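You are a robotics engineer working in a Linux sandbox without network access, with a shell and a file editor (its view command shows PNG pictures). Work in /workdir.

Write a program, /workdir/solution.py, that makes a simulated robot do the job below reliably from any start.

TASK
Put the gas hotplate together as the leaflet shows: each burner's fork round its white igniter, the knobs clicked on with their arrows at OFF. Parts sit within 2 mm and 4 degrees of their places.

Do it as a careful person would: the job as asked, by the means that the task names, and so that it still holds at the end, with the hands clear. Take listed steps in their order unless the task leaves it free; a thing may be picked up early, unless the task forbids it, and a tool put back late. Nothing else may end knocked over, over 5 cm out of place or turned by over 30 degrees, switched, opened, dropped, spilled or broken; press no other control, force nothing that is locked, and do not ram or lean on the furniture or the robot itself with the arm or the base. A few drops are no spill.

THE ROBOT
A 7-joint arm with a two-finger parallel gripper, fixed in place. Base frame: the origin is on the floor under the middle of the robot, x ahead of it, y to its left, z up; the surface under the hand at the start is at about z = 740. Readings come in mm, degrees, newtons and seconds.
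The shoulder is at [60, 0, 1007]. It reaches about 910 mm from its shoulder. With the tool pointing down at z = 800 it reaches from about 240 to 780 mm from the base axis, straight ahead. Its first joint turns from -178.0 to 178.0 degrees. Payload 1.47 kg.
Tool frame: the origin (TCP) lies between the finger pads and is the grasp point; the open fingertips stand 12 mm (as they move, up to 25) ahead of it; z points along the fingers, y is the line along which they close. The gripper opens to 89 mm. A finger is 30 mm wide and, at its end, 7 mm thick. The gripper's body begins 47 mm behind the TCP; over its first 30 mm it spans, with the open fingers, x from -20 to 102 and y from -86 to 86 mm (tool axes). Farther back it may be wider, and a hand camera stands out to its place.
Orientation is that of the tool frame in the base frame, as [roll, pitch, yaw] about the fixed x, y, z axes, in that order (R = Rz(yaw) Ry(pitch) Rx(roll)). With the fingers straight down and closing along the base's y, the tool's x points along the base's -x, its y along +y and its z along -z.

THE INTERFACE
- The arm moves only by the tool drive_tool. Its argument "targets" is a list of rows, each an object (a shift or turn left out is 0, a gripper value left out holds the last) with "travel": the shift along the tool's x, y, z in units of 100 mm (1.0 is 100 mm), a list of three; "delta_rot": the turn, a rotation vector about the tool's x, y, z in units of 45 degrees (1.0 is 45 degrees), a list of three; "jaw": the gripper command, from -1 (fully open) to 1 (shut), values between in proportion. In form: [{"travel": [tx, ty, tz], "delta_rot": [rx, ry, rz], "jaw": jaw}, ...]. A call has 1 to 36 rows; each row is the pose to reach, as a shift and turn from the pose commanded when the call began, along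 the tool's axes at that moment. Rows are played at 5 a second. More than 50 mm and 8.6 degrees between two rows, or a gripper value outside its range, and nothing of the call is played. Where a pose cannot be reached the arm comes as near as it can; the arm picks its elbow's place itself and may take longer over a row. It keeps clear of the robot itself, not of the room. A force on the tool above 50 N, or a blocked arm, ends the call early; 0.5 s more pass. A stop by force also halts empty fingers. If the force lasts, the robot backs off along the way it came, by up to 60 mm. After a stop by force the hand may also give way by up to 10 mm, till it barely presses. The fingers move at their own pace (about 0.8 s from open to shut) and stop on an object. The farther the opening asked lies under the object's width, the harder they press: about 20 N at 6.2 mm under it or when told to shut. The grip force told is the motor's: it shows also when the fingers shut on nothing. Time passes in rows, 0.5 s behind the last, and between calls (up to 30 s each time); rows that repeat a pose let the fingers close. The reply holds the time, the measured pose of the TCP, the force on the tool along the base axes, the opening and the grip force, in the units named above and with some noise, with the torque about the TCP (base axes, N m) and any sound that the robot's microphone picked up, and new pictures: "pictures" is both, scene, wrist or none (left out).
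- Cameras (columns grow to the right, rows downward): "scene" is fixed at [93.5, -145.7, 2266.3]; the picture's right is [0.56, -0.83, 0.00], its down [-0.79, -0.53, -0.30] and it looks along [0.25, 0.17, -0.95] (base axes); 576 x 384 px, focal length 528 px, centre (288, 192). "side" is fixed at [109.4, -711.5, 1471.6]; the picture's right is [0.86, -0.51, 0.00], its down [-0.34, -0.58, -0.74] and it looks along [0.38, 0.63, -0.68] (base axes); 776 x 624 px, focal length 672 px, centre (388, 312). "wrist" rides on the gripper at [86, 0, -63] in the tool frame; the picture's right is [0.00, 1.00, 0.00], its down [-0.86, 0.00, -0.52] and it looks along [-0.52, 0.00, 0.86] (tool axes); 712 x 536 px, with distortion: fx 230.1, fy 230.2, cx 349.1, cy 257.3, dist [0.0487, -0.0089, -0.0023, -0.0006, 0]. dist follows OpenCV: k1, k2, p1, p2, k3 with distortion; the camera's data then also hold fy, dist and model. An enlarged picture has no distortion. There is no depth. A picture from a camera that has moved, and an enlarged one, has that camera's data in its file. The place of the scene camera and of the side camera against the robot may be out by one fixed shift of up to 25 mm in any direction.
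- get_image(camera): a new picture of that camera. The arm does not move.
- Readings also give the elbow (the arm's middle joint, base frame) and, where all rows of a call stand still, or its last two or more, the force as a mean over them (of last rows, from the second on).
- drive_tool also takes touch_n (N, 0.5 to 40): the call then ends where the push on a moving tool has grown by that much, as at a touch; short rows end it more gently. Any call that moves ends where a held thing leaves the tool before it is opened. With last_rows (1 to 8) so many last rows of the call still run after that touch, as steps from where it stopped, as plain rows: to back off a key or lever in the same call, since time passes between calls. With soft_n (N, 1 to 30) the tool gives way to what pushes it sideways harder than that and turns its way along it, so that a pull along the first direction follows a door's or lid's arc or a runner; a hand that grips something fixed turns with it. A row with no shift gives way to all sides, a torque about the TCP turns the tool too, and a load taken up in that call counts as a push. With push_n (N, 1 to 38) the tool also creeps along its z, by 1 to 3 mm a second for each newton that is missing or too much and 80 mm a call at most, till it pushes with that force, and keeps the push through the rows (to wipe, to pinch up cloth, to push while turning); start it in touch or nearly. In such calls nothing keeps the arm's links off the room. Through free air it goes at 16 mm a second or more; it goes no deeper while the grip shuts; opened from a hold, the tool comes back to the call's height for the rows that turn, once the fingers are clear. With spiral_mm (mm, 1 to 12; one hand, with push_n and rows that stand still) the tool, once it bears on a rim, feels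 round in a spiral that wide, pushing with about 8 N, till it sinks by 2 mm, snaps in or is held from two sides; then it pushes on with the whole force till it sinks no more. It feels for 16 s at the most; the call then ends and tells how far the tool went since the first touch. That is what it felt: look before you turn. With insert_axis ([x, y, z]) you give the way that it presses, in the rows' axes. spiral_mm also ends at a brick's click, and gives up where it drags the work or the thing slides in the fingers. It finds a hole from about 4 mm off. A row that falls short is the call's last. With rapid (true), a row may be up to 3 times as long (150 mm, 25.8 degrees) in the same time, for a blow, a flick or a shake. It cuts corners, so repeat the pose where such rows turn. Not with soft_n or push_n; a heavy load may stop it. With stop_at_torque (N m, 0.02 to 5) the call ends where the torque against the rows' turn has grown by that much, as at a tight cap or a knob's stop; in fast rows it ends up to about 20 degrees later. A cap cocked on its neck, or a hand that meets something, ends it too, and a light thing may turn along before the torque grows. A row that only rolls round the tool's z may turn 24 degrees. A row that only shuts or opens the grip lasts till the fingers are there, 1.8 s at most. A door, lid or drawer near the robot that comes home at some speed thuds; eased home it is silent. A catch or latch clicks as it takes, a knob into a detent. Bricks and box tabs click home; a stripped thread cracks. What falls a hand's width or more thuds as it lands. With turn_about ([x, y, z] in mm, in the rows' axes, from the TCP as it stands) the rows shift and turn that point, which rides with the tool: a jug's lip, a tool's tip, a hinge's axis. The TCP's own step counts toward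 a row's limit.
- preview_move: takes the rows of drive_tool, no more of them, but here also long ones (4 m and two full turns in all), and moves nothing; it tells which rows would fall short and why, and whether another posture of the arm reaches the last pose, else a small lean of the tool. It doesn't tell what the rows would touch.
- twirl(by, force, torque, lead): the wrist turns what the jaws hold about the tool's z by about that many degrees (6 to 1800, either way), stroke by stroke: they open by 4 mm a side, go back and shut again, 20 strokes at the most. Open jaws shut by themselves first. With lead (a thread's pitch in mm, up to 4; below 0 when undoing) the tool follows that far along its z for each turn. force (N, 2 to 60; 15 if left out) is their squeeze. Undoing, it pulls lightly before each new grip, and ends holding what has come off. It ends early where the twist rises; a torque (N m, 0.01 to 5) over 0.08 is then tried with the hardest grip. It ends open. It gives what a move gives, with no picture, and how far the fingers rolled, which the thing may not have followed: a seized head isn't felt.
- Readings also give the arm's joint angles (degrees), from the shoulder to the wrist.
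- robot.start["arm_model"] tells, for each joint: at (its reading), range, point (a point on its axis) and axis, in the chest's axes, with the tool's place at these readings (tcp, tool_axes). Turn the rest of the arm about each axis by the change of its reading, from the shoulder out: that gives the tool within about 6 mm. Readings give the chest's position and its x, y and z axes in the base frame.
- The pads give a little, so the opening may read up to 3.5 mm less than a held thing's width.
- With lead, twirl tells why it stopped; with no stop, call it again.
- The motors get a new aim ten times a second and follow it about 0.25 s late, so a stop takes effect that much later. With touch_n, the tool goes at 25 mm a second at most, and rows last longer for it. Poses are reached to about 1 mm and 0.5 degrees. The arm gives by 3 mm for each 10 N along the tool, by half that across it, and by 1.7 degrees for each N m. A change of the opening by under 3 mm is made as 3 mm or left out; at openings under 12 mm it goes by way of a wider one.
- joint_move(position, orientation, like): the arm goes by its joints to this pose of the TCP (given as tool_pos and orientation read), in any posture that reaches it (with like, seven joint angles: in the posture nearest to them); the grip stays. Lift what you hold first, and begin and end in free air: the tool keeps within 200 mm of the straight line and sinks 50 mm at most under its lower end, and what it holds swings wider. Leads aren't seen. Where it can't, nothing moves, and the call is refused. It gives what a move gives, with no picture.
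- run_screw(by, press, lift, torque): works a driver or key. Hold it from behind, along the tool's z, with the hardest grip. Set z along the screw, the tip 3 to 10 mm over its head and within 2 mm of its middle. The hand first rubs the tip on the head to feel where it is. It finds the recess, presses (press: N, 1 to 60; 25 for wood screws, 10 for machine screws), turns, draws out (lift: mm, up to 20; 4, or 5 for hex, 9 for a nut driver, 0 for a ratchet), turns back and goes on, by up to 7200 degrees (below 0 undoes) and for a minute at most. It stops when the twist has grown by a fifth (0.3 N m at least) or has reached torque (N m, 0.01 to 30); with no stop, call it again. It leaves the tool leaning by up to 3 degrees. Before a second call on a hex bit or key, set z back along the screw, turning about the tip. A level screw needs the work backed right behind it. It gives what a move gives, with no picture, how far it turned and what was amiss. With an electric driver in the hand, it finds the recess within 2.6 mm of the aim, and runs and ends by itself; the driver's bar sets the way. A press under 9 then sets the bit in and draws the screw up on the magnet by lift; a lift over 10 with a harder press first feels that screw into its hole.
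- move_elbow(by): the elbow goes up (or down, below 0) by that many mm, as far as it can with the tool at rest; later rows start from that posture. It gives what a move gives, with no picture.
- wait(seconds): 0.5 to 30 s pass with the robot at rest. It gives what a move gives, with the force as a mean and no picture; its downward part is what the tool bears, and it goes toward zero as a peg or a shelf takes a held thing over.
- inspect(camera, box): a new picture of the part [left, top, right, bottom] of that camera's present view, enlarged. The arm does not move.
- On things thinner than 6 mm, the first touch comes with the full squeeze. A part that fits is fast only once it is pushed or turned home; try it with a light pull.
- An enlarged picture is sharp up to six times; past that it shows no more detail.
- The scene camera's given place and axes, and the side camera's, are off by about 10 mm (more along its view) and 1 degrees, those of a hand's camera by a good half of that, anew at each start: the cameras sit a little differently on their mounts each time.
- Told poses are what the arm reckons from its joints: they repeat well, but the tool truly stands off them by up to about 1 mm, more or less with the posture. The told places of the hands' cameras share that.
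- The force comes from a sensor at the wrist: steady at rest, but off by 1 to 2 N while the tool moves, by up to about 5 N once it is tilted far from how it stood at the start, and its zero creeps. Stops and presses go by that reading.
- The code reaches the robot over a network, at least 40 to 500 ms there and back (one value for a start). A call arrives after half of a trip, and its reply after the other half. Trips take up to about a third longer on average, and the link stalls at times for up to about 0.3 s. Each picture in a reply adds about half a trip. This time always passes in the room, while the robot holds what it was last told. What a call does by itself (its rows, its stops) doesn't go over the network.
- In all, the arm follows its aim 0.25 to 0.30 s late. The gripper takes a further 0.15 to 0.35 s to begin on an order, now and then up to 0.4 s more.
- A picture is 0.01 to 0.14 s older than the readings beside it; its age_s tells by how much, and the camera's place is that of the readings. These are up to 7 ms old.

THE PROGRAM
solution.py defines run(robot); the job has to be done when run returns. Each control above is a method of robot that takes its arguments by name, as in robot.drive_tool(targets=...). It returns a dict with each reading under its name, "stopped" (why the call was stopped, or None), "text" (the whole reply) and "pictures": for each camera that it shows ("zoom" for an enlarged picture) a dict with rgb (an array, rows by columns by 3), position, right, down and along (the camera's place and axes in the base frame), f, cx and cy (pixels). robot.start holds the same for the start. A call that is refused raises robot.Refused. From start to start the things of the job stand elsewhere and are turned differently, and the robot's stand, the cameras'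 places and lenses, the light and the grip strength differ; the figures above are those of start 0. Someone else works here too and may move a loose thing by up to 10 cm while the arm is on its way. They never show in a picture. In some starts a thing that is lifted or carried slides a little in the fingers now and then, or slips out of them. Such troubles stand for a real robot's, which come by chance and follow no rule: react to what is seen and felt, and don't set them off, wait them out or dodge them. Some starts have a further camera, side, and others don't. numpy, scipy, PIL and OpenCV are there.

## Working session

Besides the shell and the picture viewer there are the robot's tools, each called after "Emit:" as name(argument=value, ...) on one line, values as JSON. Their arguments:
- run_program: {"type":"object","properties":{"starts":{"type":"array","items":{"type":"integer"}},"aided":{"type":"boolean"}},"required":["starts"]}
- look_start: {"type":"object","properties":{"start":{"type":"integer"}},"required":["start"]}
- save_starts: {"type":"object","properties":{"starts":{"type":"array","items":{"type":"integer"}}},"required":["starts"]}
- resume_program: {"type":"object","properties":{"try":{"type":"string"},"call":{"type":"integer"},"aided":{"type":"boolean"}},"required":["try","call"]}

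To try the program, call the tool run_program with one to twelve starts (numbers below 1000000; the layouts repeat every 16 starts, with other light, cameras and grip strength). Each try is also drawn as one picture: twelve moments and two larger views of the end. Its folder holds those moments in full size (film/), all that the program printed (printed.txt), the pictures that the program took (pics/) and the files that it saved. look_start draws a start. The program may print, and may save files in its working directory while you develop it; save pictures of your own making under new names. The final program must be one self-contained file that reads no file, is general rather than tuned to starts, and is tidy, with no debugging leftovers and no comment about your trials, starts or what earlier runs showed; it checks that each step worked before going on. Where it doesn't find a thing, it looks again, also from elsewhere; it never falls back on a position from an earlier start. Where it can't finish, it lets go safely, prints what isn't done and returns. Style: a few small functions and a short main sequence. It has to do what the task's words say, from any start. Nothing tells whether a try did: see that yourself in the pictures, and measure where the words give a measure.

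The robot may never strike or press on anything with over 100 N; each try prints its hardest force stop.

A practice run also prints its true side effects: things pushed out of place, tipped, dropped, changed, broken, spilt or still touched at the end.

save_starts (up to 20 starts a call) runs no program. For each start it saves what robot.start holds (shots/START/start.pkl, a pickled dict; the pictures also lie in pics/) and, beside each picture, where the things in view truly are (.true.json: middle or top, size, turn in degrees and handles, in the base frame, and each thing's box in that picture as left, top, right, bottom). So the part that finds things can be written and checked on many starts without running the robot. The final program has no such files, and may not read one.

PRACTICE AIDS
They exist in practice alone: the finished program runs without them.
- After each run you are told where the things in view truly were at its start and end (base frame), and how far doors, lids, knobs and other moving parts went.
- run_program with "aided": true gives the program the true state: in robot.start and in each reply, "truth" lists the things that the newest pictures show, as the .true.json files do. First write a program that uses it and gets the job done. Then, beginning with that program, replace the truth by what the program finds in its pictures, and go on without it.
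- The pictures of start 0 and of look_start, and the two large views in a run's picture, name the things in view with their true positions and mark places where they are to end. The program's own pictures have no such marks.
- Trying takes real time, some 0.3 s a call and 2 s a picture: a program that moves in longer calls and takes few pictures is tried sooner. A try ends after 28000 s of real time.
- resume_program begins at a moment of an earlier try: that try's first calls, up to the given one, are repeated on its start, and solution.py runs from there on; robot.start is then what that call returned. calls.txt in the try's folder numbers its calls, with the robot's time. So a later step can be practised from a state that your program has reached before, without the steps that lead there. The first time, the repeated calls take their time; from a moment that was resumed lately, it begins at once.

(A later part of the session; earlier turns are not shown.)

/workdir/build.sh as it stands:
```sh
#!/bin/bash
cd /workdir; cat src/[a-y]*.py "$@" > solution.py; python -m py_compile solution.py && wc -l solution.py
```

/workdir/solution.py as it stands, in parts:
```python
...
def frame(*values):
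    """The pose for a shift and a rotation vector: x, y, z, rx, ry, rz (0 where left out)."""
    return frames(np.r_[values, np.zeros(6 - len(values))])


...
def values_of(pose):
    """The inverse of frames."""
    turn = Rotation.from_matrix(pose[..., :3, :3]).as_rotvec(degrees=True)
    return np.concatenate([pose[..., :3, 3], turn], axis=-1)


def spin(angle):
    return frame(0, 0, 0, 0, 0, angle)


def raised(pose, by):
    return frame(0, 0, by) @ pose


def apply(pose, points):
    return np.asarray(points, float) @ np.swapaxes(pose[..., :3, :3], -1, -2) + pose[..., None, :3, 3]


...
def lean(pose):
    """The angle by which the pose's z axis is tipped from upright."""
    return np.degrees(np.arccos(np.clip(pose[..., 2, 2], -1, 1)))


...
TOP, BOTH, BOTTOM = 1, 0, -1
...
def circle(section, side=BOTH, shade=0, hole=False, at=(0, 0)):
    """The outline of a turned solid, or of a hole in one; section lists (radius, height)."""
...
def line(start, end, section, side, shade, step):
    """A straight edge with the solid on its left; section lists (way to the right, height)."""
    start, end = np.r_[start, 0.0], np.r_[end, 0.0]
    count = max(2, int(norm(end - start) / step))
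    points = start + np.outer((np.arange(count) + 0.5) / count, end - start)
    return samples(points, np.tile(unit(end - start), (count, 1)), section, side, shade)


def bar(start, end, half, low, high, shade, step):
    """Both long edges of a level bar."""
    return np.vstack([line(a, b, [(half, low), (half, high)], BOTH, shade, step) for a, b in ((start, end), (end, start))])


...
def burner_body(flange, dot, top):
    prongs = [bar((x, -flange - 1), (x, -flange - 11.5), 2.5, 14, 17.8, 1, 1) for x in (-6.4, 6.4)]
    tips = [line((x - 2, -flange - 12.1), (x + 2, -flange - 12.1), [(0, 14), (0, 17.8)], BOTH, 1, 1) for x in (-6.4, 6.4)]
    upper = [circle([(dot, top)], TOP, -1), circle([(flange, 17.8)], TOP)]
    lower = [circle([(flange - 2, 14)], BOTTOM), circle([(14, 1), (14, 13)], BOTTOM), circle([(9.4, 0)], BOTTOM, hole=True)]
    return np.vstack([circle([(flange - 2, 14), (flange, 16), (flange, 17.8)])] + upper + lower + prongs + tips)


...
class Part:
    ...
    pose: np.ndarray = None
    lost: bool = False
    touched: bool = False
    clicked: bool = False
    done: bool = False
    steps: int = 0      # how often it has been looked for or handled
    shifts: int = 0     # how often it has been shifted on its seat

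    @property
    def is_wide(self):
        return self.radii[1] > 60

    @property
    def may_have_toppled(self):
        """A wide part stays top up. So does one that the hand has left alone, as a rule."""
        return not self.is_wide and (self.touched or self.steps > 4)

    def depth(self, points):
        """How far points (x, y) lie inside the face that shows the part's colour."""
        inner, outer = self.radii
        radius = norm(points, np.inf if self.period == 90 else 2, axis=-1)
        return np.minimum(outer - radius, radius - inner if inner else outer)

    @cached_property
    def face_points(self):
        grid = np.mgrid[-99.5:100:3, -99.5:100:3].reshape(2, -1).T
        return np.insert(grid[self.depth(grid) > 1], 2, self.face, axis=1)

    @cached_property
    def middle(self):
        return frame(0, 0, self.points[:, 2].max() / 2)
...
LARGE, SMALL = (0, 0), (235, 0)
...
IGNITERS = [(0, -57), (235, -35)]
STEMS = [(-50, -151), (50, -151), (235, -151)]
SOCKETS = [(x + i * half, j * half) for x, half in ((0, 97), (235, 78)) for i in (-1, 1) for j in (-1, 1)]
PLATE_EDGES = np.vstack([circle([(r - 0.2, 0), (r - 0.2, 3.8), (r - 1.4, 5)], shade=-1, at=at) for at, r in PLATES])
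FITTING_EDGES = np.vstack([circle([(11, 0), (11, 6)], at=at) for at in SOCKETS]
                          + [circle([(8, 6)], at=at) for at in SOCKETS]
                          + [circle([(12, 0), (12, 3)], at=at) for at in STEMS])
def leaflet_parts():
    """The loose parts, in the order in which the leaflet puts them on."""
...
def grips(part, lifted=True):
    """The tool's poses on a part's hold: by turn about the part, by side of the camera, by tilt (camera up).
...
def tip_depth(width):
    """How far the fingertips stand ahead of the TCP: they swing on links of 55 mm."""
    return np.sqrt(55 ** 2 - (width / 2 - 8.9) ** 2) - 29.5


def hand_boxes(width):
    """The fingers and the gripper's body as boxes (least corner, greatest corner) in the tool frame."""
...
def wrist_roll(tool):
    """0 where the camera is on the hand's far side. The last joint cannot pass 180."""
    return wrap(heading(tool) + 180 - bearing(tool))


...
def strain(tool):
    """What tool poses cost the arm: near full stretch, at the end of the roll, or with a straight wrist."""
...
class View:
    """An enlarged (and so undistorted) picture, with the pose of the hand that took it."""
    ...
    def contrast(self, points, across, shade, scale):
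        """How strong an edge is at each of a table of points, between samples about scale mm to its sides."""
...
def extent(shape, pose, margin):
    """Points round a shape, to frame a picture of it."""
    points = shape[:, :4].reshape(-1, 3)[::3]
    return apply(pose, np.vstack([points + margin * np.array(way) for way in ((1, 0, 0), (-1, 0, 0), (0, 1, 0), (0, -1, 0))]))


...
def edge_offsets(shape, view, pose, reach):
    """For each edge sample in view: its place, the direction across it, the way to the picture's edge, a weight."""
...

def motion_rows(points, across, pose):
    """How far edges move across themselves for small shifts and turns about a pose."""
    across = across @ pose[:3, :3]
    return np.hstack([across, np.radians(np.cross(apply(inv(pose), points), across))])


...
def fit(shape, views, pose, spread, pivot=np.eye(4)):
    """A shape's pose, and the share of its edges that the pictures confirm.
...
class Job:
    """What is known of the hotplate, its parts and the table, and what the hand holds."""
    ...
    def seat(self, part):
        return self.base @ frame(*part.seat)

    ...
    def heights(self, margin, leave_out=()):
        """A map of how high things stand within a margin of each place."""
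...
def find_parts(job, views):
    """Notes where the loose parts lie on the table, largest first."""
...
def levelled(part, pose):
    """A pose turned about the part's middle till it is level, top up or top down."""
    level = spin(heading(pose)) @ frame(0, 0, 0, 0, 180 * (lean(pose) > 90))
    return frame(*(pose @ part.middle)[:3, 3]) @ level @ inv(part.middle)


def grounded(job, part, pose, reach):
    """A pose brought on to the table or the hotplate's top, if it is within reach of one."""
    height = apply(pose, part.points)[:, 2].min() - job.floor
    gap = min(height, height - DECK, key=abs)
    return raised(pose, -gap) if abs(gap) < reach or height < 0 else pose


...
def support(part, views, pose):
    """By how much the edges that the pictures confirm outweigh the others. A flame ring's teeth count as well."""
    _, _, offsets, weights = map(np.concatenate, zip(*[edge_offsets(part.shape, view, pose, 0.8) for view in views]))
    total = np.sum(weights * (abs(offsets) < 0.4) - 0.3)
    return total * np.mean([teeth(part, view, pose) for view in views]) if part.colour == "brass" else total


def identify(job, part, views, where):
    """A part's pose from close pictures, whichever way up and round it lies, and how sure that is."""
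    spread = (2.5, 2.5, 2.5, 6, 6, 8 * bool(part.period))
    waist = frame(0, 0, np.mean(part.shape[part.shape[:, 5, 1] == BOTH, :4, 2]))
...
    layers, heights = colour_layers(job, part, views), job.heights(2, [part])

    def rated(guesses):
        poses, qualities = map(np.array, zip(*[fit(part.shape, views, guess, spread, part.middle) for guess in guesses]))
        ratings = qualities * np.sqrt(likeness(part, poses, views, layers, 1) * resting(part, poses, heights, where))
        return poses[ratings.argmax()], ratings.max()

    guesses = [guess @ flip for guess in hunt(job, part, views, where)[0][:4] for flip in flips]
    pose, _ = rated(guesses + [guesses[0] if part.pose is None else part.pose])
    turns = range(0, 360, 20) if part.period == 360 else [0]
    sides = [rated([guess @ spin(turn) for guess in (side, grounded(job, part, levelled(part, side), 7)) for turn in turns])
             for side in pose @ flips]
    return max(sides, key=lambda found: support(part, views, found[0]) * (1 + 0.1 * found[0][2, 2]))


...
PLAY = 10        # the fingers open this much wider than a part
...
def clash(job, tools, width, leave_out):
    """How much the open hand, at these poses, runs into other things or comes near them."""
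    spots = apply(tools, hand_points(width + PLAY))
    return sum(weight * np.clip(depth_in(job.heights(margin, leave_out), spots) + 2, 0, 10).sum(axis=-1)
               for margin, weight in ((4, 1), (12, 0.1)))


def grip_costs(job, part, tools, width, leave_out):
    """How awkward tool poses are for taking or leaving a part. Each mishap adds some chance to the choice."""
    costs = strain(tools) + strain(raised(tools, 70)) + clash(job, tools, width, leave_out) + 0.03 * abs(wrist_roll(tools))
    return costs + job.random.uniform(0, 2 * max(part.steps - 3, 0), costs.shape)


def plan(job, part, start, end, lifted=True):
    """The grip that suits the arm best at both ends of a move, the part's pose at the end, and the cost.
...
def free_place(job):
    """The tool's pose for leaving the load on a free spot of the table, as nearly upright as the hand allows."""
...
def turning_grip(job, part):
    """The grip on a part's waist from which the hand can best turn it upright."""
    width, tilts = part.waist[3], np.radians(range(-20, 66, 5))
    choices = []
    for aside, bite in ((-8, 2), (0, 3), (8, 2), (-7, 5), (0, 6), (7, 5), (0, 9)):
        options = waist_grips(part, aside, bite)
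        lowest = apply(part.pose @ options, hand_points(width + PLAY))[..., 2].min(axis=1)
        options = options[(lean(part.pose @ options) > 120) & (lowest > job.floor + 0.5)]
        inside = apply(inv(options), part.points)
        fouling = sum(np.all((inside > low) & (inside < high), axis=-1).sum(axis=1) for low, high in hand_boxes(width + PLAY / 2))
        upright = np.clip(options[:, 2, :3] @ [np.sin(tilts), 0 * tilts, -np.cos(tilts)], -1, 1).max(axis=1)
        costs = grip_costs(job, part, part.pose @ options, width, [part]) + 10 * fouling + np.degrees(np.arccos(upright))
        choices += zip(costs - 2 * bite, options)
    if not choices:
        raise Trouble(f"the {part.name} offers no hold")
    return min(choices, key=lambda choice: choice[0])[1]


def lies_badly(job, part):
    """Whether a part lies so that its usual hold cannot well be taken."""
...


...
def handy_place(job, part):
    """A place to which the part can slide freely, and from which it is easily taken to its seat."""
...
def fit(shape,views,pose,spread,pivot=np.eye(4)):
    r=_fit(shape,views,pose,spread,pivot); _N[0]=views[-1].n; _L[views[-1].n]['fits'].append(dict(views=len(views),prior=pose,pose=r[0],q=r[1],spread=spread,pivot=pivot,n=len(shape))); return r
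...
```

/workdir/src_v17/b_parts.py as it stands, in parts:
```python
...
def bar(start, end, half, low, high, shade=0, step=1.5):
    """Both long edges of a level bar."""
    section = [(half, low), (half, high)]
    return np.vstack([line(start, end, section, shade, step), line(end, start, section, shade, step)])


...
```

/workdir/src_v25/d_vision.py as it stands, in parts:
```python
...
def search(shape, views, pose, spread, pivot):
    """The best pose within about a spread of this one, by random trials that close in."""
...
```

```bash
cd /workdir && grep -hE "review small grate|^base" runs/035_start261/log.txt; grep -A45 "^== small grate" runs/035_start261/log.txt | grep -E "fit|down|seated|anchor" | head -12; echo; grep -hE "review small burner disc|^base" runs/035_start271/log.txt runs/035_start262/log.txt; echo; grep -hE "review black ring cap|^base" runs/035_start264/log.txt; cat > t55.py <<'E'
import re,glob,sys,numpy as np
np.set_printoptions(precision=2,suppress=True)
from collections import defaultdict
D=defaultdict(list); N=defaultdict(list)
for f in sum([glob.glob(f'runs/{r}_*/log.txt') for r in sys.argv[1:]],[]):
    name=None;down=None
    for l in open(f):
        if l.startswith('=='): name=l[3:].strip()
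        v=lambda l:np.array(re.search(r'\[(.*)\]',l).group(1).split(),float)
        if l.startswith('  down'): down=v(l)
        if l.startswith('  seated'):
            if down is not None: D[name].append(np.r_[down[:2],v(l)[:2]])
            else: N[name].append(v(l)[:2])
            down=None
for n,a in D.items():
    a=np.array(a); print('%-20s'%n,len(a),'seated mean',a[:,2:].mean(0),'sd',a[:,2:].std(0),'max %.1f'%np.linalg.norm(a[:,2:],axis=1).max(),'| nudged',len(N[n]),*(['mean',np.mean(N[n],0),'sd',np.std(N[n],0)] if N[n] else []))
E
python t55.py 033 034 035
```

```text
base [448.4 188.7 799.9  -0.    0.  -91.6] [ 2.  -1.5 -4.3  0.   0.6  0.5]
  fit review small grate #299 q0.85 s2 d[-0.  -0.1 -0.1 -0.   0.1 -0. ] ERR [-0.8  0.9 -0.2] tilt 0/0 yaw 0.4 [443.2 -46.1 800. ]
  fit review small grate #309 q0.84 s2 d[-0. -0. -0.  0.  0. -0.] ERR [-0.9  0.9 -0.2] tilt 0/0 yaw 0.4 [443.1 -46.1 800. ]
  fit measure  #212 q0.88 s3 d[-1.  -0.6 -0.3 -0.   0.   1.5] ERR [-0.1  0.8 -0.6] tilt 0/0 yaw 0.5 [ 601.9 -395.2  739.6]
  fit measure_load  #213 q0.85 s4 d[ -0.2  -0.3  -0.1  -0.3 -21.9  -0. ] ERR [-0.3  0.3 -0.6] tilt 0/0 yaw 0.5 [ 601.7 -394.8  784.6]
  fit measure_load  #214 q0.69 s4 d[-0.  -0.  -0.   0.1 -0.  -0. ] ERR [-0.2  0.6 -0.6] tilt 0/0 yaw 0.4 [441.9 -45.3 908.6]
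  down [ 0.4 -0.6  0.2 -0.2  0.   0. ]
  anchor q0.68 [-0.2  0.   0.   0. ]
  fit put_on  #215 q0.84 s2 d[ 0.2 -1.2  0.2 -0.1  0.  -0. ] ERR [-0.9  0.9 -0.2] tilt 0/0 yaw 0.4 [443.2 -46.1 800. ]
  anchor q0.65 [ 0.1  0.1 -0.3  0. ]
  anchor q0.61 [-0.3  0.  -0.2  0. ]
  fit put_on  #225 q0.84 s2 d[ 0.2 -1.2  0.2 -0.1 -0.  -0. ] ERR [-0.9  0.9 -0.2] tilt 0/0 yaw 0.4 [443.1 -46.1 800. ]
  seated True [ 0.2 -1.2  0.2 -0.1 -0.  -0. ]
  fit measure_turn  #230 q0.90 s4 d[-1.1 -1.6  0.   0.   0.  31.5] ERR [-0.3  0.1 -0.5] tilt 0/0 yaw -0.5 [ 371.7 -427.9  739.9]
  fit measure  #231 q0.93 s3 d[ 0.3  0.2 -0.  -0.   0.   0.3] ERR [-0.3  0.4 -0.5] tilt 0/0 yaw -0.3 [ 371.7 -427.6  739.9]

base [460.  190.7 800.5  -0.   -0.  -90.1] [ 2.6  9.1  4.1  0.7 -0.2 -0.1]
  fit review small burner disc #249 q0.89 s2 d[ 0.   0.  -0.7  0.  -0.1  0. ] ERR [-1.6 -0.1  0.5] tilt 0/0 [460.4 -44.1 836.5]
  fit review small burner disc #341 q0.88 s2 d[ 0.1  0.1 -0.9 -0.1 -0.   0. ] ERR [-1.4  0.   0.2] tilt 0/0 [460.6 -44.  836.2]
  fit review small burner disc #351 q0.88 s2 d[ 0.3  0.1 -0.7  0.1 -0.2  0. ] ERR [-1.3 -0.1  0.5] tilt 0/0 [460.8 -44.1 836.5]
base [448.9 133.8 800.6   0.    0.  -88.3] [-7.5  3.2 -2.6  0.5  0.4  0.3]
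  fit review small burner disc #182 q0.88 s2 d[-0.   0.  -0.4  0.1 -0.1 -0. ] ERR [-0.5  1.   0.5] tilt 0/0 [ 456.5 -101.   836.5]
  fit review small burner disc #213 q0.89 s2 d[ 0.  -0.  -0.4 -0.  -0.1  0. ] ERR [-0.5  1.   0.6] tilt 0/0 [ 456.5 -101.   836.6]
  fit review small burner disc #306 q0.82 s2 d[ 1.4  0.1 -0.8 -0.1  0.3 -0. ] ERR [-0.2  1.2  0.2] tilt 0/0 [ 457.8 -101.8  836.2]
  fit review small burner disc #316 q0.83 s2 d[ 1.7  0.1 -0.5 -0.1 -0.1 -0. ] ERR [-0.1  1.1  0.4] tilt 0/0 [ 457.9 -101.9  836.4]
  fit review small burner disc #390 q0.87 s2 d[-0.   0.1 -0.4  0.1 -0.1 -0. ] ERR [-0.5  0.3  0.5] tilt 0/0 [ 455.6 -100.6  836.5]
  fit review small burner disc #443 q0.88 s2 d[ 0.   0.1 -0.6 -0.1 -0.   0. ] ERR [-0.4  0.4  0.3] tilt 0/0 [ 455.7 -100.6  836.3]

base [452.7 131.8 800.2  -0.   -0.  -91.7] [-0.5 -4.8 -0.5 -0.   0.2  0.5]
  fit review black ring cap #141 q0.83 s2 d[ 0.2  0.1  0.  -0.1 -0.3 -0. ] ERR [-0.1  0.1  0.7] tilt 1/0 [454.  132.1 836.7]
  fit review black ring cap #151 q0.79 s2 d[-0.  -0.  -0.3 -0.1  0.  -0. ] ERR [-0.2 -0.   0.3] tilt 0/0 [453.8 132.  836.3]
  fit review black ring cap #182 q0.82 s2 d[ 0.2  0.1  0.   0.  -0.3  0. ] ERR [-0.1  0.1  0.7] tilt 1/0 [454.  132.1 836.7]
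  fit review black ring cap #192 q0.78 s2 d[ 0.  -0.  -0.3  0.  -0.   0. ] ERR [-0.2 -0.   0.3] tilt 0/0 [453.8 132.  836.3]
  fit review black ring cap #285 q0.70 s2 d[ 0.2  0.2 -0.1  0.2 -0.5 -0. ] ERR [-0.1  0.1  0.6] tilt 1/0 [454.  132.1 836.6]
  fit review black ring cap #295 q0.68 s2 d[-0.   0.1 -0.5  0.  -0.1  0. ] ERR [-0.3  0.   0.2] tilt 0/0 [453.8 132.  836.2]
large drip ring      32 seated mean [-0.08  0.42] sd [0.42 0.54] max 1.7 | nudged 2 mean [-0.4 -0.1] sd [0.7 0.1]
small drip ring      32 seated mean [0.34 0.07] sd [0.34 0.39] max 1.3 | nudged 0
large burner body    32 seated mean [-0.12  0.08] sd [0.35 0.3 ] max 0.9 | nudged 0
small burner body    32 seated mean [-0.04 -0.14] sd [0.35 0.36] max 0.9 | nudged 0
inner flame crown    32 seated mean [0.21 0.64] sd [0.56 0.5 ] max 1.4 | nudged 6 mean [0.13 0.13] sd [0.14 0.21]
large flame ring     32 seated mean [0.63 0.1 ] sd [0.38 0.47] max 1.3 | nudged 1 mean [1.1 0.7] sd [0. 0.]
small flame ring     32 seated mean [ 0.57 -0.03] sd [0.4  0.41] max 1.3 | nudged 1 mean [0.2 0.1] sd [0. 0.]
inner burner disc    32 seated mean [0.32 0.78] sd [0.43 0.59] max 1.9 | nudged 33 mean [ 0.14 -0.09] sd [0.45 0.34]
black ring cap       32 seated mean [0.56 0.2 ] sd [0.51 0.41] max 1.5 | nudged 3 mean [ 0.53 -0.07] sd [1.03 0.09]
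small burner disc    32 seated mean [ 0.55 -0.17] sd [0.56 0.54] max 1.6 | nudged 18 mean [-0.03 -0.03] sd [0.34 0.43]
large grate          40 seated mean [0.36 0.21] sd [0.63 0.44] max 1.3 | nudged 2 mean [0.5 0.7] sd [0.4 0.4]
small grate          41 seated mean [ 0.28 -0.35] sd [0.51 0.61] max 1.2 | nudged 0
red gas knob         96 seated mean [0.02 0.09] sd [0.08 0.07] max 0.4 | nudged 0
```

```bash
cd /workdir && ./build.sh && python - <<'E'
import ast,re,collections
src=open('solution.py').read(); t=ast.parse(src)
names=collections.Counter(re.findall(r'[A-Za-z_]\w*',src))
print('once:',[n.name for n in ast.walk(t) if isinstance(n,(ast.FunctionDef,ast.ClassDef)) and names[n.name]<2])
print('consts once:',[k for k in names if k.isupper() and names[k]<2])
for f in ast.walk(t):
    if isinstance(f,ast.FunctionDef):
        st={n.id for n in ast.walk(f) if isinstance(n,ast.Name) and isinstance(n.ctx,ast.Store)}|{a.arg for a in f.args.args}
        ld={n.id for n in ast.walk(f) if isinstance(n,ast.Name) and isinstance(n.ctx,ast.Load)}
        u=st-ld-{'_','self'}
        if u: print(f.name,u)
L=src.split('\n'); print(len(L),[ (i+1,len(l)) for i,l in enumerate(L) if len(l)>125])
print(sorted([(f.end_lineno-f.lineno+1,f.name) for f in ast.walk(t) if isinstance(f,ast.FunctionDef)],reverse=True)[:12])
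print(sum(isinstance(f,ast.FunctionDef) for f in ast.walk(t)))
print([l for l in L if re.search(r'\b(start \d|trial|debug|truth|earlier|run \d)',l,re.I)])
E
```

```text
1557 solution.py
once: ['run']
consts once: ['TCP', 'BORDER_CONSTANT', 'INTER_LINEAR', 'BORDER_REPLICATE', 'MORPH_ELLIPSE', 'DIST_L2']
1558 [(522, 128), (545, 126), (585, 127), (797, 128), (924, 126), (1321, 130), (1357, 129)]
[(29, 'leaflet_parts'), (21, 'likeness'), (18, 'put_on'), (18, 'identify'), (18, 'free_place'), (17, 'travel'), (17, 'colour_layers'), (16, 'turning_grip'), (16, 'search'), (16, 'plan'), (16, 'match'), (16, 'assemble')]
154
['    """The best pose within about a spread of this one, by random trials that close in."""', '    trials, size = np.zeros((1, 6)), reach', '        trials = trials[np.arange(500) % len(trials)]', '        trials[20:] += random.normal(size=(480, 6)) * np.minimum(spread, size / np.r_[1, 1, 1, levers, levers, levers])', '        poses = pose @ pivot @ frames(trials) @ inv(pivot)', '        score = edge_score(shape, views, poses, max(size / 3, 0.3)) - 0.5 * np.sum((trials / spread) ** 2, axis=1)', '        trials = trials[np.argsort(-score)[:20]]', '            return pose @ pivot @ frames(trials[0]) @ inv(pivot)', '    """The pose that the pictures confirm best, of those near the guesses. Earlier spreads are preferred."""', '    """The likeliest poses of a part within a map, best first, by random trials that close in."""']
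```

```bash
cd /workdir && awk 'length>120{print FILENAME":"FNR": "$0}' src/*.py
```

```text
src/b_parts.py:35:     return np.vstack([line(a, b, [(half, low), (half, high)], BOTH, shade, step) for a, b in ((start, end), (end, start))])
src/b_parts.py:45:     tips = [line((x - 2, -flange - 12.1), (x + 2, -flange - 12.1), [(0, 14), (0, 17.8)], BOTH, 1, 1) for x in (-6.4, 6.4)]
src/b_parts.py:47:     lower = [circle([(flange - 2, 14)], BOTTOM), circle([(14, 1), (14, 13)], BOTTOM), circle([(9.4, 0)], BOTTOM, hole=True)]
src/b_parts.py:200:     pitched = np.array([frame(0, 0, 0, 0, pitch) for pitch in range(0, 360, 10)]) @ frame(aside, 0, bite - tip_depth(width))
src/c_arm.py:67:     excess = np.maximum([reach - 600, reach - 635, 200 - reach, roll - 125, 30 - bend, 135 - lean(tool) - 0.42 * roll], 0)
src/d_vision.py:91:         self.lens = np.array([[picture["f"], 0, picture["cx"]], [0, picture.get("fy", picture["f"]), picture["cy"]], [0, 0, 1]])
src/d_vision.py:114:     return apply(pose, np.vstack([points + margin * np.array(way) for way in ((1, 0, 0), (-1, 0, 0), (0, 1, 0), (0, -1, 0))]))
src/d_vision.py:154:     strength = view.contrast(points[:, None] + ways[:, None] * across[:, None], across[:, None], shape[seen, 5, :1], reach / 8)
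src/d_vision.py:186:         points, across, offsets, weights = map(np.concatenate, zip(*[edge_offsets(shape, v, found, reach) for v in views]))
src/f_job.py:57:         fittings = [(*at, top) for places, top in ((IGNITERS, 37), ([LARGE, SMALL] + STEMS, 18), (SOCKETS, 6)) for at in places]
src/g_find.py:56:     base, quality = max((fit(FITTING_EDGES, views, job.base, (size, size, 0, 0, 0, size / 4), middle) for size in (2, 9)),
src/g_find.py:88:     fits = [(*fit(part.shape, views, guess, spread, pivot), rank) for guess in guesses for rank, spread in enumerate(spreads)]
src/g_find.py:109:     """A measured pose brought to rest: no deeper than the part's seat, or level and on the ground where it is nearly so."""
src/g_hunt.py:99:     for step, count in ((1, 300), (0.8, 200), (0.6, 120), (0.5, 80), (0.4, 50), (0.3, 30), (0.2, 20), (0.12, 20), (0, 20)):
src/g_hunt.py:135:         poses, qualities = map(np.array, zip(*[fit(part.shape, views, guess, spread, part.middle) for guess in guesses]))
src/g_hunt.py:142:     sides = [rated([guess @ spin(turn) for guess in (side, grounded(job, part, levelled(part, side), 7)) for turn in turns])
src/h_handle.py:16:     costs = strain(tools) + strain(raised(tools, 70)) + clash(job, tools, width, leave_out) + 0.03 * abs(wrist_roll(tools))
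src/h_handle.py:84:     """By how much the hand, drawn back or not, and the forearm, which lies low behind a level hand, clear all things."""
src/h_handle.py:135:         fouling = sum(np.all((inside > low) & (inside < high), axis=-1).sum(axis=1) for low, high in hand_boxes(width + PLAY / 2))
src/h_handle.py:137:         costs = grip_costs(job, part, part.pose @ options, width, [part]) + 10 * fouling + np.degrees(np.arccos(upright))
src/h_handle.py:146:     return lean(part.pose) > 50 or (not part.is_wide and clash(job, part.pose @ grips(part), part.width, [part]).min() > 100)
src/h_handle.py:168:         swept = apply(np.array([frame(*share * np.array(shift)) for share in np.linspace(0.2, 1, 6)]) @ part.pose, outline)
src/h_handle.py:171:     return min(places, key=lambda place: plan(job, part, place, job.seat(part))[2] + 0.1 * norm(place[:2, 3] - part.pose[:2, 3]))
```

```bash
cd /workdir && python - <<'E'
import re,glob
def sub(f,a,b):
    f='src/'+f+'.py'; s=open(f).read(); assert s.count(a)==1,(f,a,s.count(a)); open(f,'w').write(s.replace(a,b))
sub('b_parts','''    return np.vstack([line(a, b, [(half, low), (half, high)], BOTH, shade, step) for a, b in ((start, end), (end, start))])
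''','''    section = [(half, low), (half, high)]
    return np.vstack([line(start, end, section, BOTH, shade, step), line(end, start, section, BOTH, shade, step)])
''')
sub('b_parts','''    prongs = [bar((x, -flange - 1), (x, -flange - 11.5), 2.5, 14, 17.8, 1, 1) for x in (-6.4, 6.4)]
    tips = [line((x - 2, -flange - 12.1), (x + 2, -flange - 12.1), [(0, 14), (0, 17.8)], BOTH, 1, 1) for x in (-6.4, 6.4)]
''','''    root, end = -flange - 1, -flange - 12.1
    prongs = [bar((x, root), (x, root - 10.5), 2.5, 14, 17.8, 1, 1) for x in (-6.4, 6.4)]
    tips = [line((x - 2, end), (x + 2, end), [(0, 14), (0, 17.8)], BOTH, 1, 1) for x in (-6.4, 6.4)]
''')
sub('b_parts','''    lower = [circle([(flange - 2, 14)], BOTTOM), circle([(14, 1), (14, 13)], BOTTOM), circle([(9.4, 0)], BOTTOM, hole=True)]
''','''    lower = [circle([(flange - 2, 14)], BOTTOM), circle([(14, 1), (14, 13)], BOTTOM),
             circle([(9.4, 0)], BOTTOM, hole=True)]
''')
sub('b_parts','''    pitched = np.array([frame(0, 0, 0, 0, pitch) for pitch in range(0, 360, 10)]) @ frame(aside, 0, bite - tip_depth(width))
''','''    tool = frame(aside, 0, bite - tip_depth(width))
    pitched = np.array([frame(0, 0, 0, 0, pitch) @ tool for pitch in range(0, 360, 10)])
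''')
sub('b_parts','''    @property
    def is_wide(self):''','''    @property
    def is_grate(self):
        return self.period == 90

    @property
    def is_knob(self):
        return self.colour == "red"

    @property
    def has_front(self):
        """Whether it has a fork or an arrow that must point one way."""
        return self.period == 360

    @property
    def is_wide(self):''')
sub('c_arm','''    excess = np.maximum([reach - 600, reach - 635, 200 - reach, roll - 125, 30 - bend, 135 - lean(tool) - 0.42 * roll], 0)
    return 0.5 * excess[0] + 20 * excess[1] + excess[2] + 0.05 * excess[3] ** 2 + 2 * excess[4] + 5 * excess[5]
''','''    far, too_far, near, rolled, straight, flat = np.maximum(
        [reach - 600, reach - 635, 200 - reach, roll - 125, 30 - bend, 135 - lean(tool) - 0.42 * roll], 0)
    return 0.5 * far + 20 * too_far + near + 0.05 * rolled ** 2 + 2 * straight + 5 * flat
''')
sub('d_vision','''        self.lens = np.array([[picture["f"], 0, picture["cx"]], [0, picture.get("fy", picture["f"]), picture["cy"]], [0, 0, 1]])
''','''        fx, fy = picture["f"], picture.get("fy", picture["f"])
        self.lens = np.array([[fx, 0, picture["cx"]], [0, fy, picture["cy"]], [0, 0, 1]])
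''')
sub('d_vision','''    return apply(pose, np.vstack([points + margin * np.array(way) for way in ((1, 0, 0), (-1, 0, 0), (0, 1, 0), (0, -1, 0))]))
''','''    ways = margin * np.array([(1, 0, 0), (-1, 0, 0), (0, 1, 0), (0, -1, 0)])
    return apply(pose, np.vstack([points + way for way in ways]))
''')
sub('d_vision','''    strength = view.contrast(points[:, None] + ways[:, None] * across[:, None], across[:, None], shape[seen, 5, :1], reach / 8)
''','''    probes = points[:, None] + ways[:, None] * across[:, None]
    strength = view.contrast(probes, across[:, None], shape[seen, 5, :1], reach / 8)
''')
sub('d_vision','''def motion_rows(''','''def all_edge_offsets(shape, views, pose, reach):
    """The same as edge_offsets, over several pictures."""
    return map(np.concatenate, zip(*[edge_offsets(shape, view, pose, reach) for view in views]))


def motion_rows(''')
sub('d_vision','''map(np.concatenate, zip(*[edge_offsets(shape, v, found, reach) for v in views]))''','''all_edge_offsets(shape, views, found, reach)''')
sub('g_hunt','''map(np.concatenate, zip(*[edge_offsets(part.shape, view, pose, 0.8) for view in views]))''','''all_edge_offsets(part.shape, views, pose, 0.8)''')
sub('f_job','''        fittings = [(*at, top) for places, top in ((IGNITERS, 37), ([LARGE, SMALL] + STEMS, 18), (SOCKETS, 6)) for at in places]
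        points = np.vstack([apply(self.base, fittings)] + [apply(part.pose, part.points) for part in self.parts
                                                           if part.pose is not None and part not in leave_out])
''','''        parts = [part for part in self.parts if part.pose is not None and part not in leave_out]
        points = np.vstack([apply(self.base, FITTING_TOPS)] + [apply(part.pose, part.points) for part in parts])
''')
sub('b_parts','''PLATE_EDGES = ''','''FITTING_TOPS = [(*at, top) for places, top in ((IGNITERS, 37), ([LARGE, SMALL] + STEMS, 18), (SOCKETS, 6))
                for at in places]
PLATE_EDGES = ''')
sub('g_find','''    base, quality = max((fit(FITTING_EDGES, views, job.base, (size, size, 0, 0, 0, size / 4), middle) for size in (2, 9)),
                        key=lambda found: found[1])
''','''    fits = [fit(FITTING_EDGES, views, job.base, (size, size, 0, 0, 0, size / 4), middle) for size in (2, 9)]
    base, quality = max(fits, key=lambda found: found[1])
''')
sub('g_find','''    fits = [(*fit(part.shape, views, guess, spread, pivot), rank) for guess in guesses for rank, spread in enumerate(spreads)]
''','''    fits = [(*fit(part.shape, views, guess, spread, pivot), rank)
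            for guess in guesses for rank, spread in enumerate(spreads)]
''')
sub('g_find','Earlier spreads are preferred.','The first spread is preferred.')
sub('g_find','''"""A measured pose brought to rest: no deeper than the part's seat, or level and on the ground where it is nearly so."""''',
 '''"""A measured pose brought to rest: no deeper than the part's seat, or level on the ground if it is nearly so."""''')
sub('g_hunt','''    for step, count in ((1, 300), (0.8, 200), (0.6, 120), (0.5, 80), (0.4, 50), (0.3, 30), (0.2, 20), (0.12, 20), (0, 20)):
''','''    for step, count in zip((1, 0.8, 0.6, 0.5, 0.4, 0.3, 0.2, 0.12, 0), (300, 200, 120, 80, 50, 30, 20, 20, 20)):
''')
sub('g_hunt','by random trials that close in','by random guesses that close in')
sub('g_hunt','''        poses, qualities = map(np.array, zip(*[fit(part.shape, views, guess, spread, part.middle) for guess in guesses]))
''','''        fits = [fit(part.shape, views, guess, spread, part.middle) for guess in guesses]
        poses, qualities = map(np.array, zip(*fits))
''')
sub('g_hunt','''    sides = [rated([guess @ spin(turn) for guess in (side, grounded(job, part, levelled(part, side), 7)) for turn in turns])
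             for side in pose @ flips]
''','''    pairs = [(side, grounded(job, part, levelled(part, side), 7)) for side in pose @ flips]
    sides = [rated([guess @ spin(turn) for guess in pair for turn in turns]) for pair in pairs]
''')
sub('g_hunt','''    flips = [waist @ frame(0, 0, 0, 0, angle) @ inv(waist) for angle in ([0, 180] if part.may_have_toppled else [0])]
''','''    flips = [waist @ frame(0, 0, 0, 0, tip) @ inv(waist) for tip in ([0, 180] if part.may_have_toppled else [0])]
''')
sub('h_handle','''    costs = strain(tools) + strain(raised(tools, 70)) + clash(job, tools, width, leave_out) + 0.03 * abs(wrist_roll(tools))
    return costs + job''','''    costs = strain(tools) + strain(raised(tools, 70)) + 0.03 * abs(wrist_roll(tools))
    costs += clash(job, tools, width, leave_out)
    return costs + job''')
sub('h_handle','''"""By how much the hand, drawn back or not, and the forearm, which lies low behind a level hand, clear all things."""''',
 '''"""By how much all things are cleared by the hand, drawn back or not, and by the forearm behind it."""''')
sub('h_handle','''        inside = apply(inv(options), part.points)
        fouling = sum(np.all((inside > low) & (inside < high), axis=-1).sum(axis=1) for low, high in hand_boxes(width + PLAY / 2))
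''','''        inside, boxes = apply(inv(options), part.points), hand_boxes(width + PLAY / 2)
        fouling = sum(np.all((inside > low) & (inside < high), axis=-1).sum(axis=1) for low, high in boxes)
''')
sub('h_handle','''        costs = grip_costs(job, part, part.pose @ options, width, [part]) + 10 * fouling + np.degrees(np.arccos(upright))
        choices += zip(costs - 2 * bite, options)
''','''        costs = grip_costs(job, part, part.pose @ options, width, [part]) + np.degrees(np.arccos(upright))
        choices += zip(costs + 10 * fouling - 2 * bite, options)
''')
sub('h_handle','''    return lean(part.pose) > 50 or (not part.is_wide and clash(job, part.pose @ grips(part), part.width, [part]).min() > 100)
''','''    is_hemmed_in = not part.is_wide and clash(job, part.pose @ grips(part), part.width, [part]).min() > 100
    return lean(part.pose) > 50 or is_hemmed_in
''')
sub('h_handle','''        swept = apply(np.array([frame(*share * np.array(shift)) for share in np.linspace(0.2, 1, 6)]) @ part.pose, outline)
''','''        on_the_way = np.array([frame(*share * np.array(shift)) for share in np.linspace(0.2, 1, 6)])
        swept = apply(on_the_way @ part.pose, outline)
''')
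sub('h_handle','''    return min(places, key=lambda place: plan(job, part, place, job.seat(part))[2] + 0.1 * norm(place[:2, 3] - part.pose[:2, 3]))
''','''    costs = [plan(job, part, place, job.seat(part))[2] + 0.1 * norm((place - part.pose)[:2, 3]) for place in places]
    return places[np.argmin(costs)]
''')
for f in sorted(glob.glob('src/*.py')):
    s=o=open(f).read()
    if 'd_vision' in f: s=s.replace('by random trials that','by random guesses that').replace('trials','moves')
    s=re.sub(r'\b(part|other|job\.load)\.period == 90\b',r'\1.is_grate',s)
    s=re.sub(r'\b(part|other|job\.load)\.period != 90\b',r'not \1.is_grate',s)
    s=re.sub(r'\bpart\.period == 360\b',r'part.has_front',s)
    s=re.sub(r'\bpart\.colour == "red"',r'part.is_knob',s)
    s=s.replace('np.inf if self.period == 90 else','np.inf if self.is_grate else')
    open(f,'w').write(s)
E
./build.sh; awk 'length>120{print FILENAME":"FNR": "$0}' src/*.py; grep -n "period" solution.py | cut -c1-150; diff <(cat src_v25/*.py) solution.py | grep -E "^>" | grep -E "is_grate|is_knob|has_front" | cut -c1-140
```

```text
1590 solution.py
57:def wrap(angle, period=360):
58:    return (angle + period / 2) % period - period / 2
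172:    period: int = 0     # the least turn that leaves it the same; 0 for a round part
185:        return self.period == 90
194:        return self.period == 360
715:def match(inside, outside, depth, size, period):
722:    for turn in range(0, period or 1, 4):
753:    score, pose = match(inside, outside, part.depth, int(part.radii[1] * 1.5), part.period % 360)
802:        return self.seat(part) @ spin(turn - wrap(turn, part.period) if part.period else turn)
997:    guess, spot, turn = part.pose, (part.pose @ part.middle)[:3, 3], 2 * bool(part.period)
1012:    turn = 2 if part.period else 0.5
1155:    spread = (2.5, 2.5, 2.5, 6, 6, 8 * bool(part.period))
1260:    arm, turn = job.arm, 3 * bool(part.period)
1404:        measure(job, part, (4, 4, 0.5, 0, 0, 4 * bool(part.period)))
>     def is_grate(self):
>     def is_knob(self):
>     def has_front(self):
>         radius = norm(points, np.inf if self.is_grate else 2, axis=-1)
>     hold = (part.radii[0] - 16, 0, 54) if part.is_grate and not lifted else part.hold
>     turns = [90] if part.is_knob else range(0, 360, 90 if part.is_grate else 10)
>                       for turn in range(0, 360, 90 if part.is_grate else 15) for side in (180, 0)])
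>     return max(60 - 1.3 * lean(job.arm.pose @ job.held), 0) if job.load.is_grate else 0
>         if not part.lost and not part.is_grate:
>     swings = (0, -44, -22, 22, 44) if part.is_grate else (0,)
>     if job.load.is_grate:
>     turns = range(0, 360, 20) if part.has_front else [0]
>     if lifted and (any(part.hold[:2]) or part.is_knob):
>         total += TILTS ** 2 / (2 if part.is_grate else 6)
>     if part.has_front or not lifted:
>         if lean(job.load.pose) > 30 and arm.width > EMPTY and not job.load.is_grate:
>             places += [frame(*shift) @ part.pose @ spin(turn) for turn in ((0, 90) if part.is_knob else (0,))]
>     is_handy = plan(job, part, part.pose, job.seat(part))[2] < (20 if part.is_grate else 50)
>     if not job.load.is_grate:
>         if part.is_wide and (attempt == 0 or part.is_grate):
>     if part.is_knob:
>     grated = not part.is_grate and any(other.done and other.is_grate for other in job.parts)
>         later = [other for other in later if other.is_grate]
>     if part.is_knob:
>     if part.has_front and part.steps == 1 and not part.lost:
```

```bash
cd /workdir && export OMP_NUM_THREADS=1 OPENBLAS_NUM_THREADS=1; cat > t56.py <<'E'
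import sys,glob,types,pickle,cv2,numpy as np
def load(d):
    M=types.ModuleType(d); sys.modules[d]=M; exec(''.join(open(f).read() for f in sorted(glob.glob(d+'/[a-y]*.py'))),M.__dict__); return M
L=pickle.load(open('runs/035_start271/log.pkl','rb')); out=[]
for d in ('src_v25','src'):
    M=load(d); r=[]
    eye=types.SimpleNamespace(mount=L[-1]['mount'])
    def view(k):
        l=L[k]; v=M.View.__new__(M.View); v.rgb=cv2.imdecode(l['jpg'],1).astype(np.float32); v.focal,v.centre,v.tool,v.width,v.eye,v.table_colour=l['focal'],l['centre'],l['tool'],l['width'],eye,l['table_colour']; return v
    j=M.Job.__new__(M.Job); j.parts=M.leaflet_parts(); j.base=L[-1]['base']; j.floor=j.base[2,3]-60; j.load=None; j.random=np.random.default_rng(0)
    M.find_parts(j,[view(k) for k in range(5)])
    for p in j.parts:
        r+=[p.shape,p.pose,*M.plan(j,p,p.pose,j.seat(p)),M.handy_place(j,p),M.lies_badly(j,p),M.extent(p.shape,p.pose,16)]
    p=j.parts[3]; p.touched=True
    P,q=M.identify(j,p,[view(k) for k in (56,57,58)],np.linalg.norm(M.MAP-[746,-165],axis=-1)<80); r+=[P,q]; p.pose=P
    g=M.turning_grip(j,p); r.append(g); j.load=p; j.held=np.linalg.inv(g); r.append(M.free_place(j)); r.append(j.heights(6))
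    out.append(r); print(M.values_of(P),q)
print(max(np.abs(np.asarray(a,float)-np.asarray(b,float)).max() for a,b in zip(*out)))
E
python t56.py && cp -r src src_v26 && ./build.sh && tail -30 solution.py
```

```text
[ 7.46627801e+02 -1.65849100e+02  7.69285869e+02 -3.48269776e+01
  1.76405427e+02 -3.48653224e-02] 1.0981309770449663
[ 7.46627801e+02 -1.65849100e+02  7.69285869e+02 -3.48269776e+01
  1.76405427e+02 -3.48653224e-02] 1.0981309770449663
0.0
1590 solution.py
        try:
            advance(job, part, bool(blockers))
            if all(part.done for part in parts):
                review(job)
        except Trouble as trouble:
            print(f"Trying again: {trouble}")
            part.lost, part.done = True, False
            put_down(job)


def survey(job):
    for offset in (0, 12, -12):
        with suppress(Trouble):
            views = look_over_table(job, offset)
            measure_hotplate(job, views)
            return find_parts(job, views)
    raise Trouble("the hotplate was not found")


def run(robot):
    job = Job(robot)
    try:
        survey(job)
        assemble(job, job.parts[:10])       # the burners are checked before the grates cover them
        assemble(job, job.parts)
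        print("The hotplate is put together.")
    except Trouble as trouble:
        print(f"Stopped: {trouble}. Not in place:", ", ".join(part.name for part in job.parts if not part.done))
    with suppress(Trouble):
        put_down(job)
```

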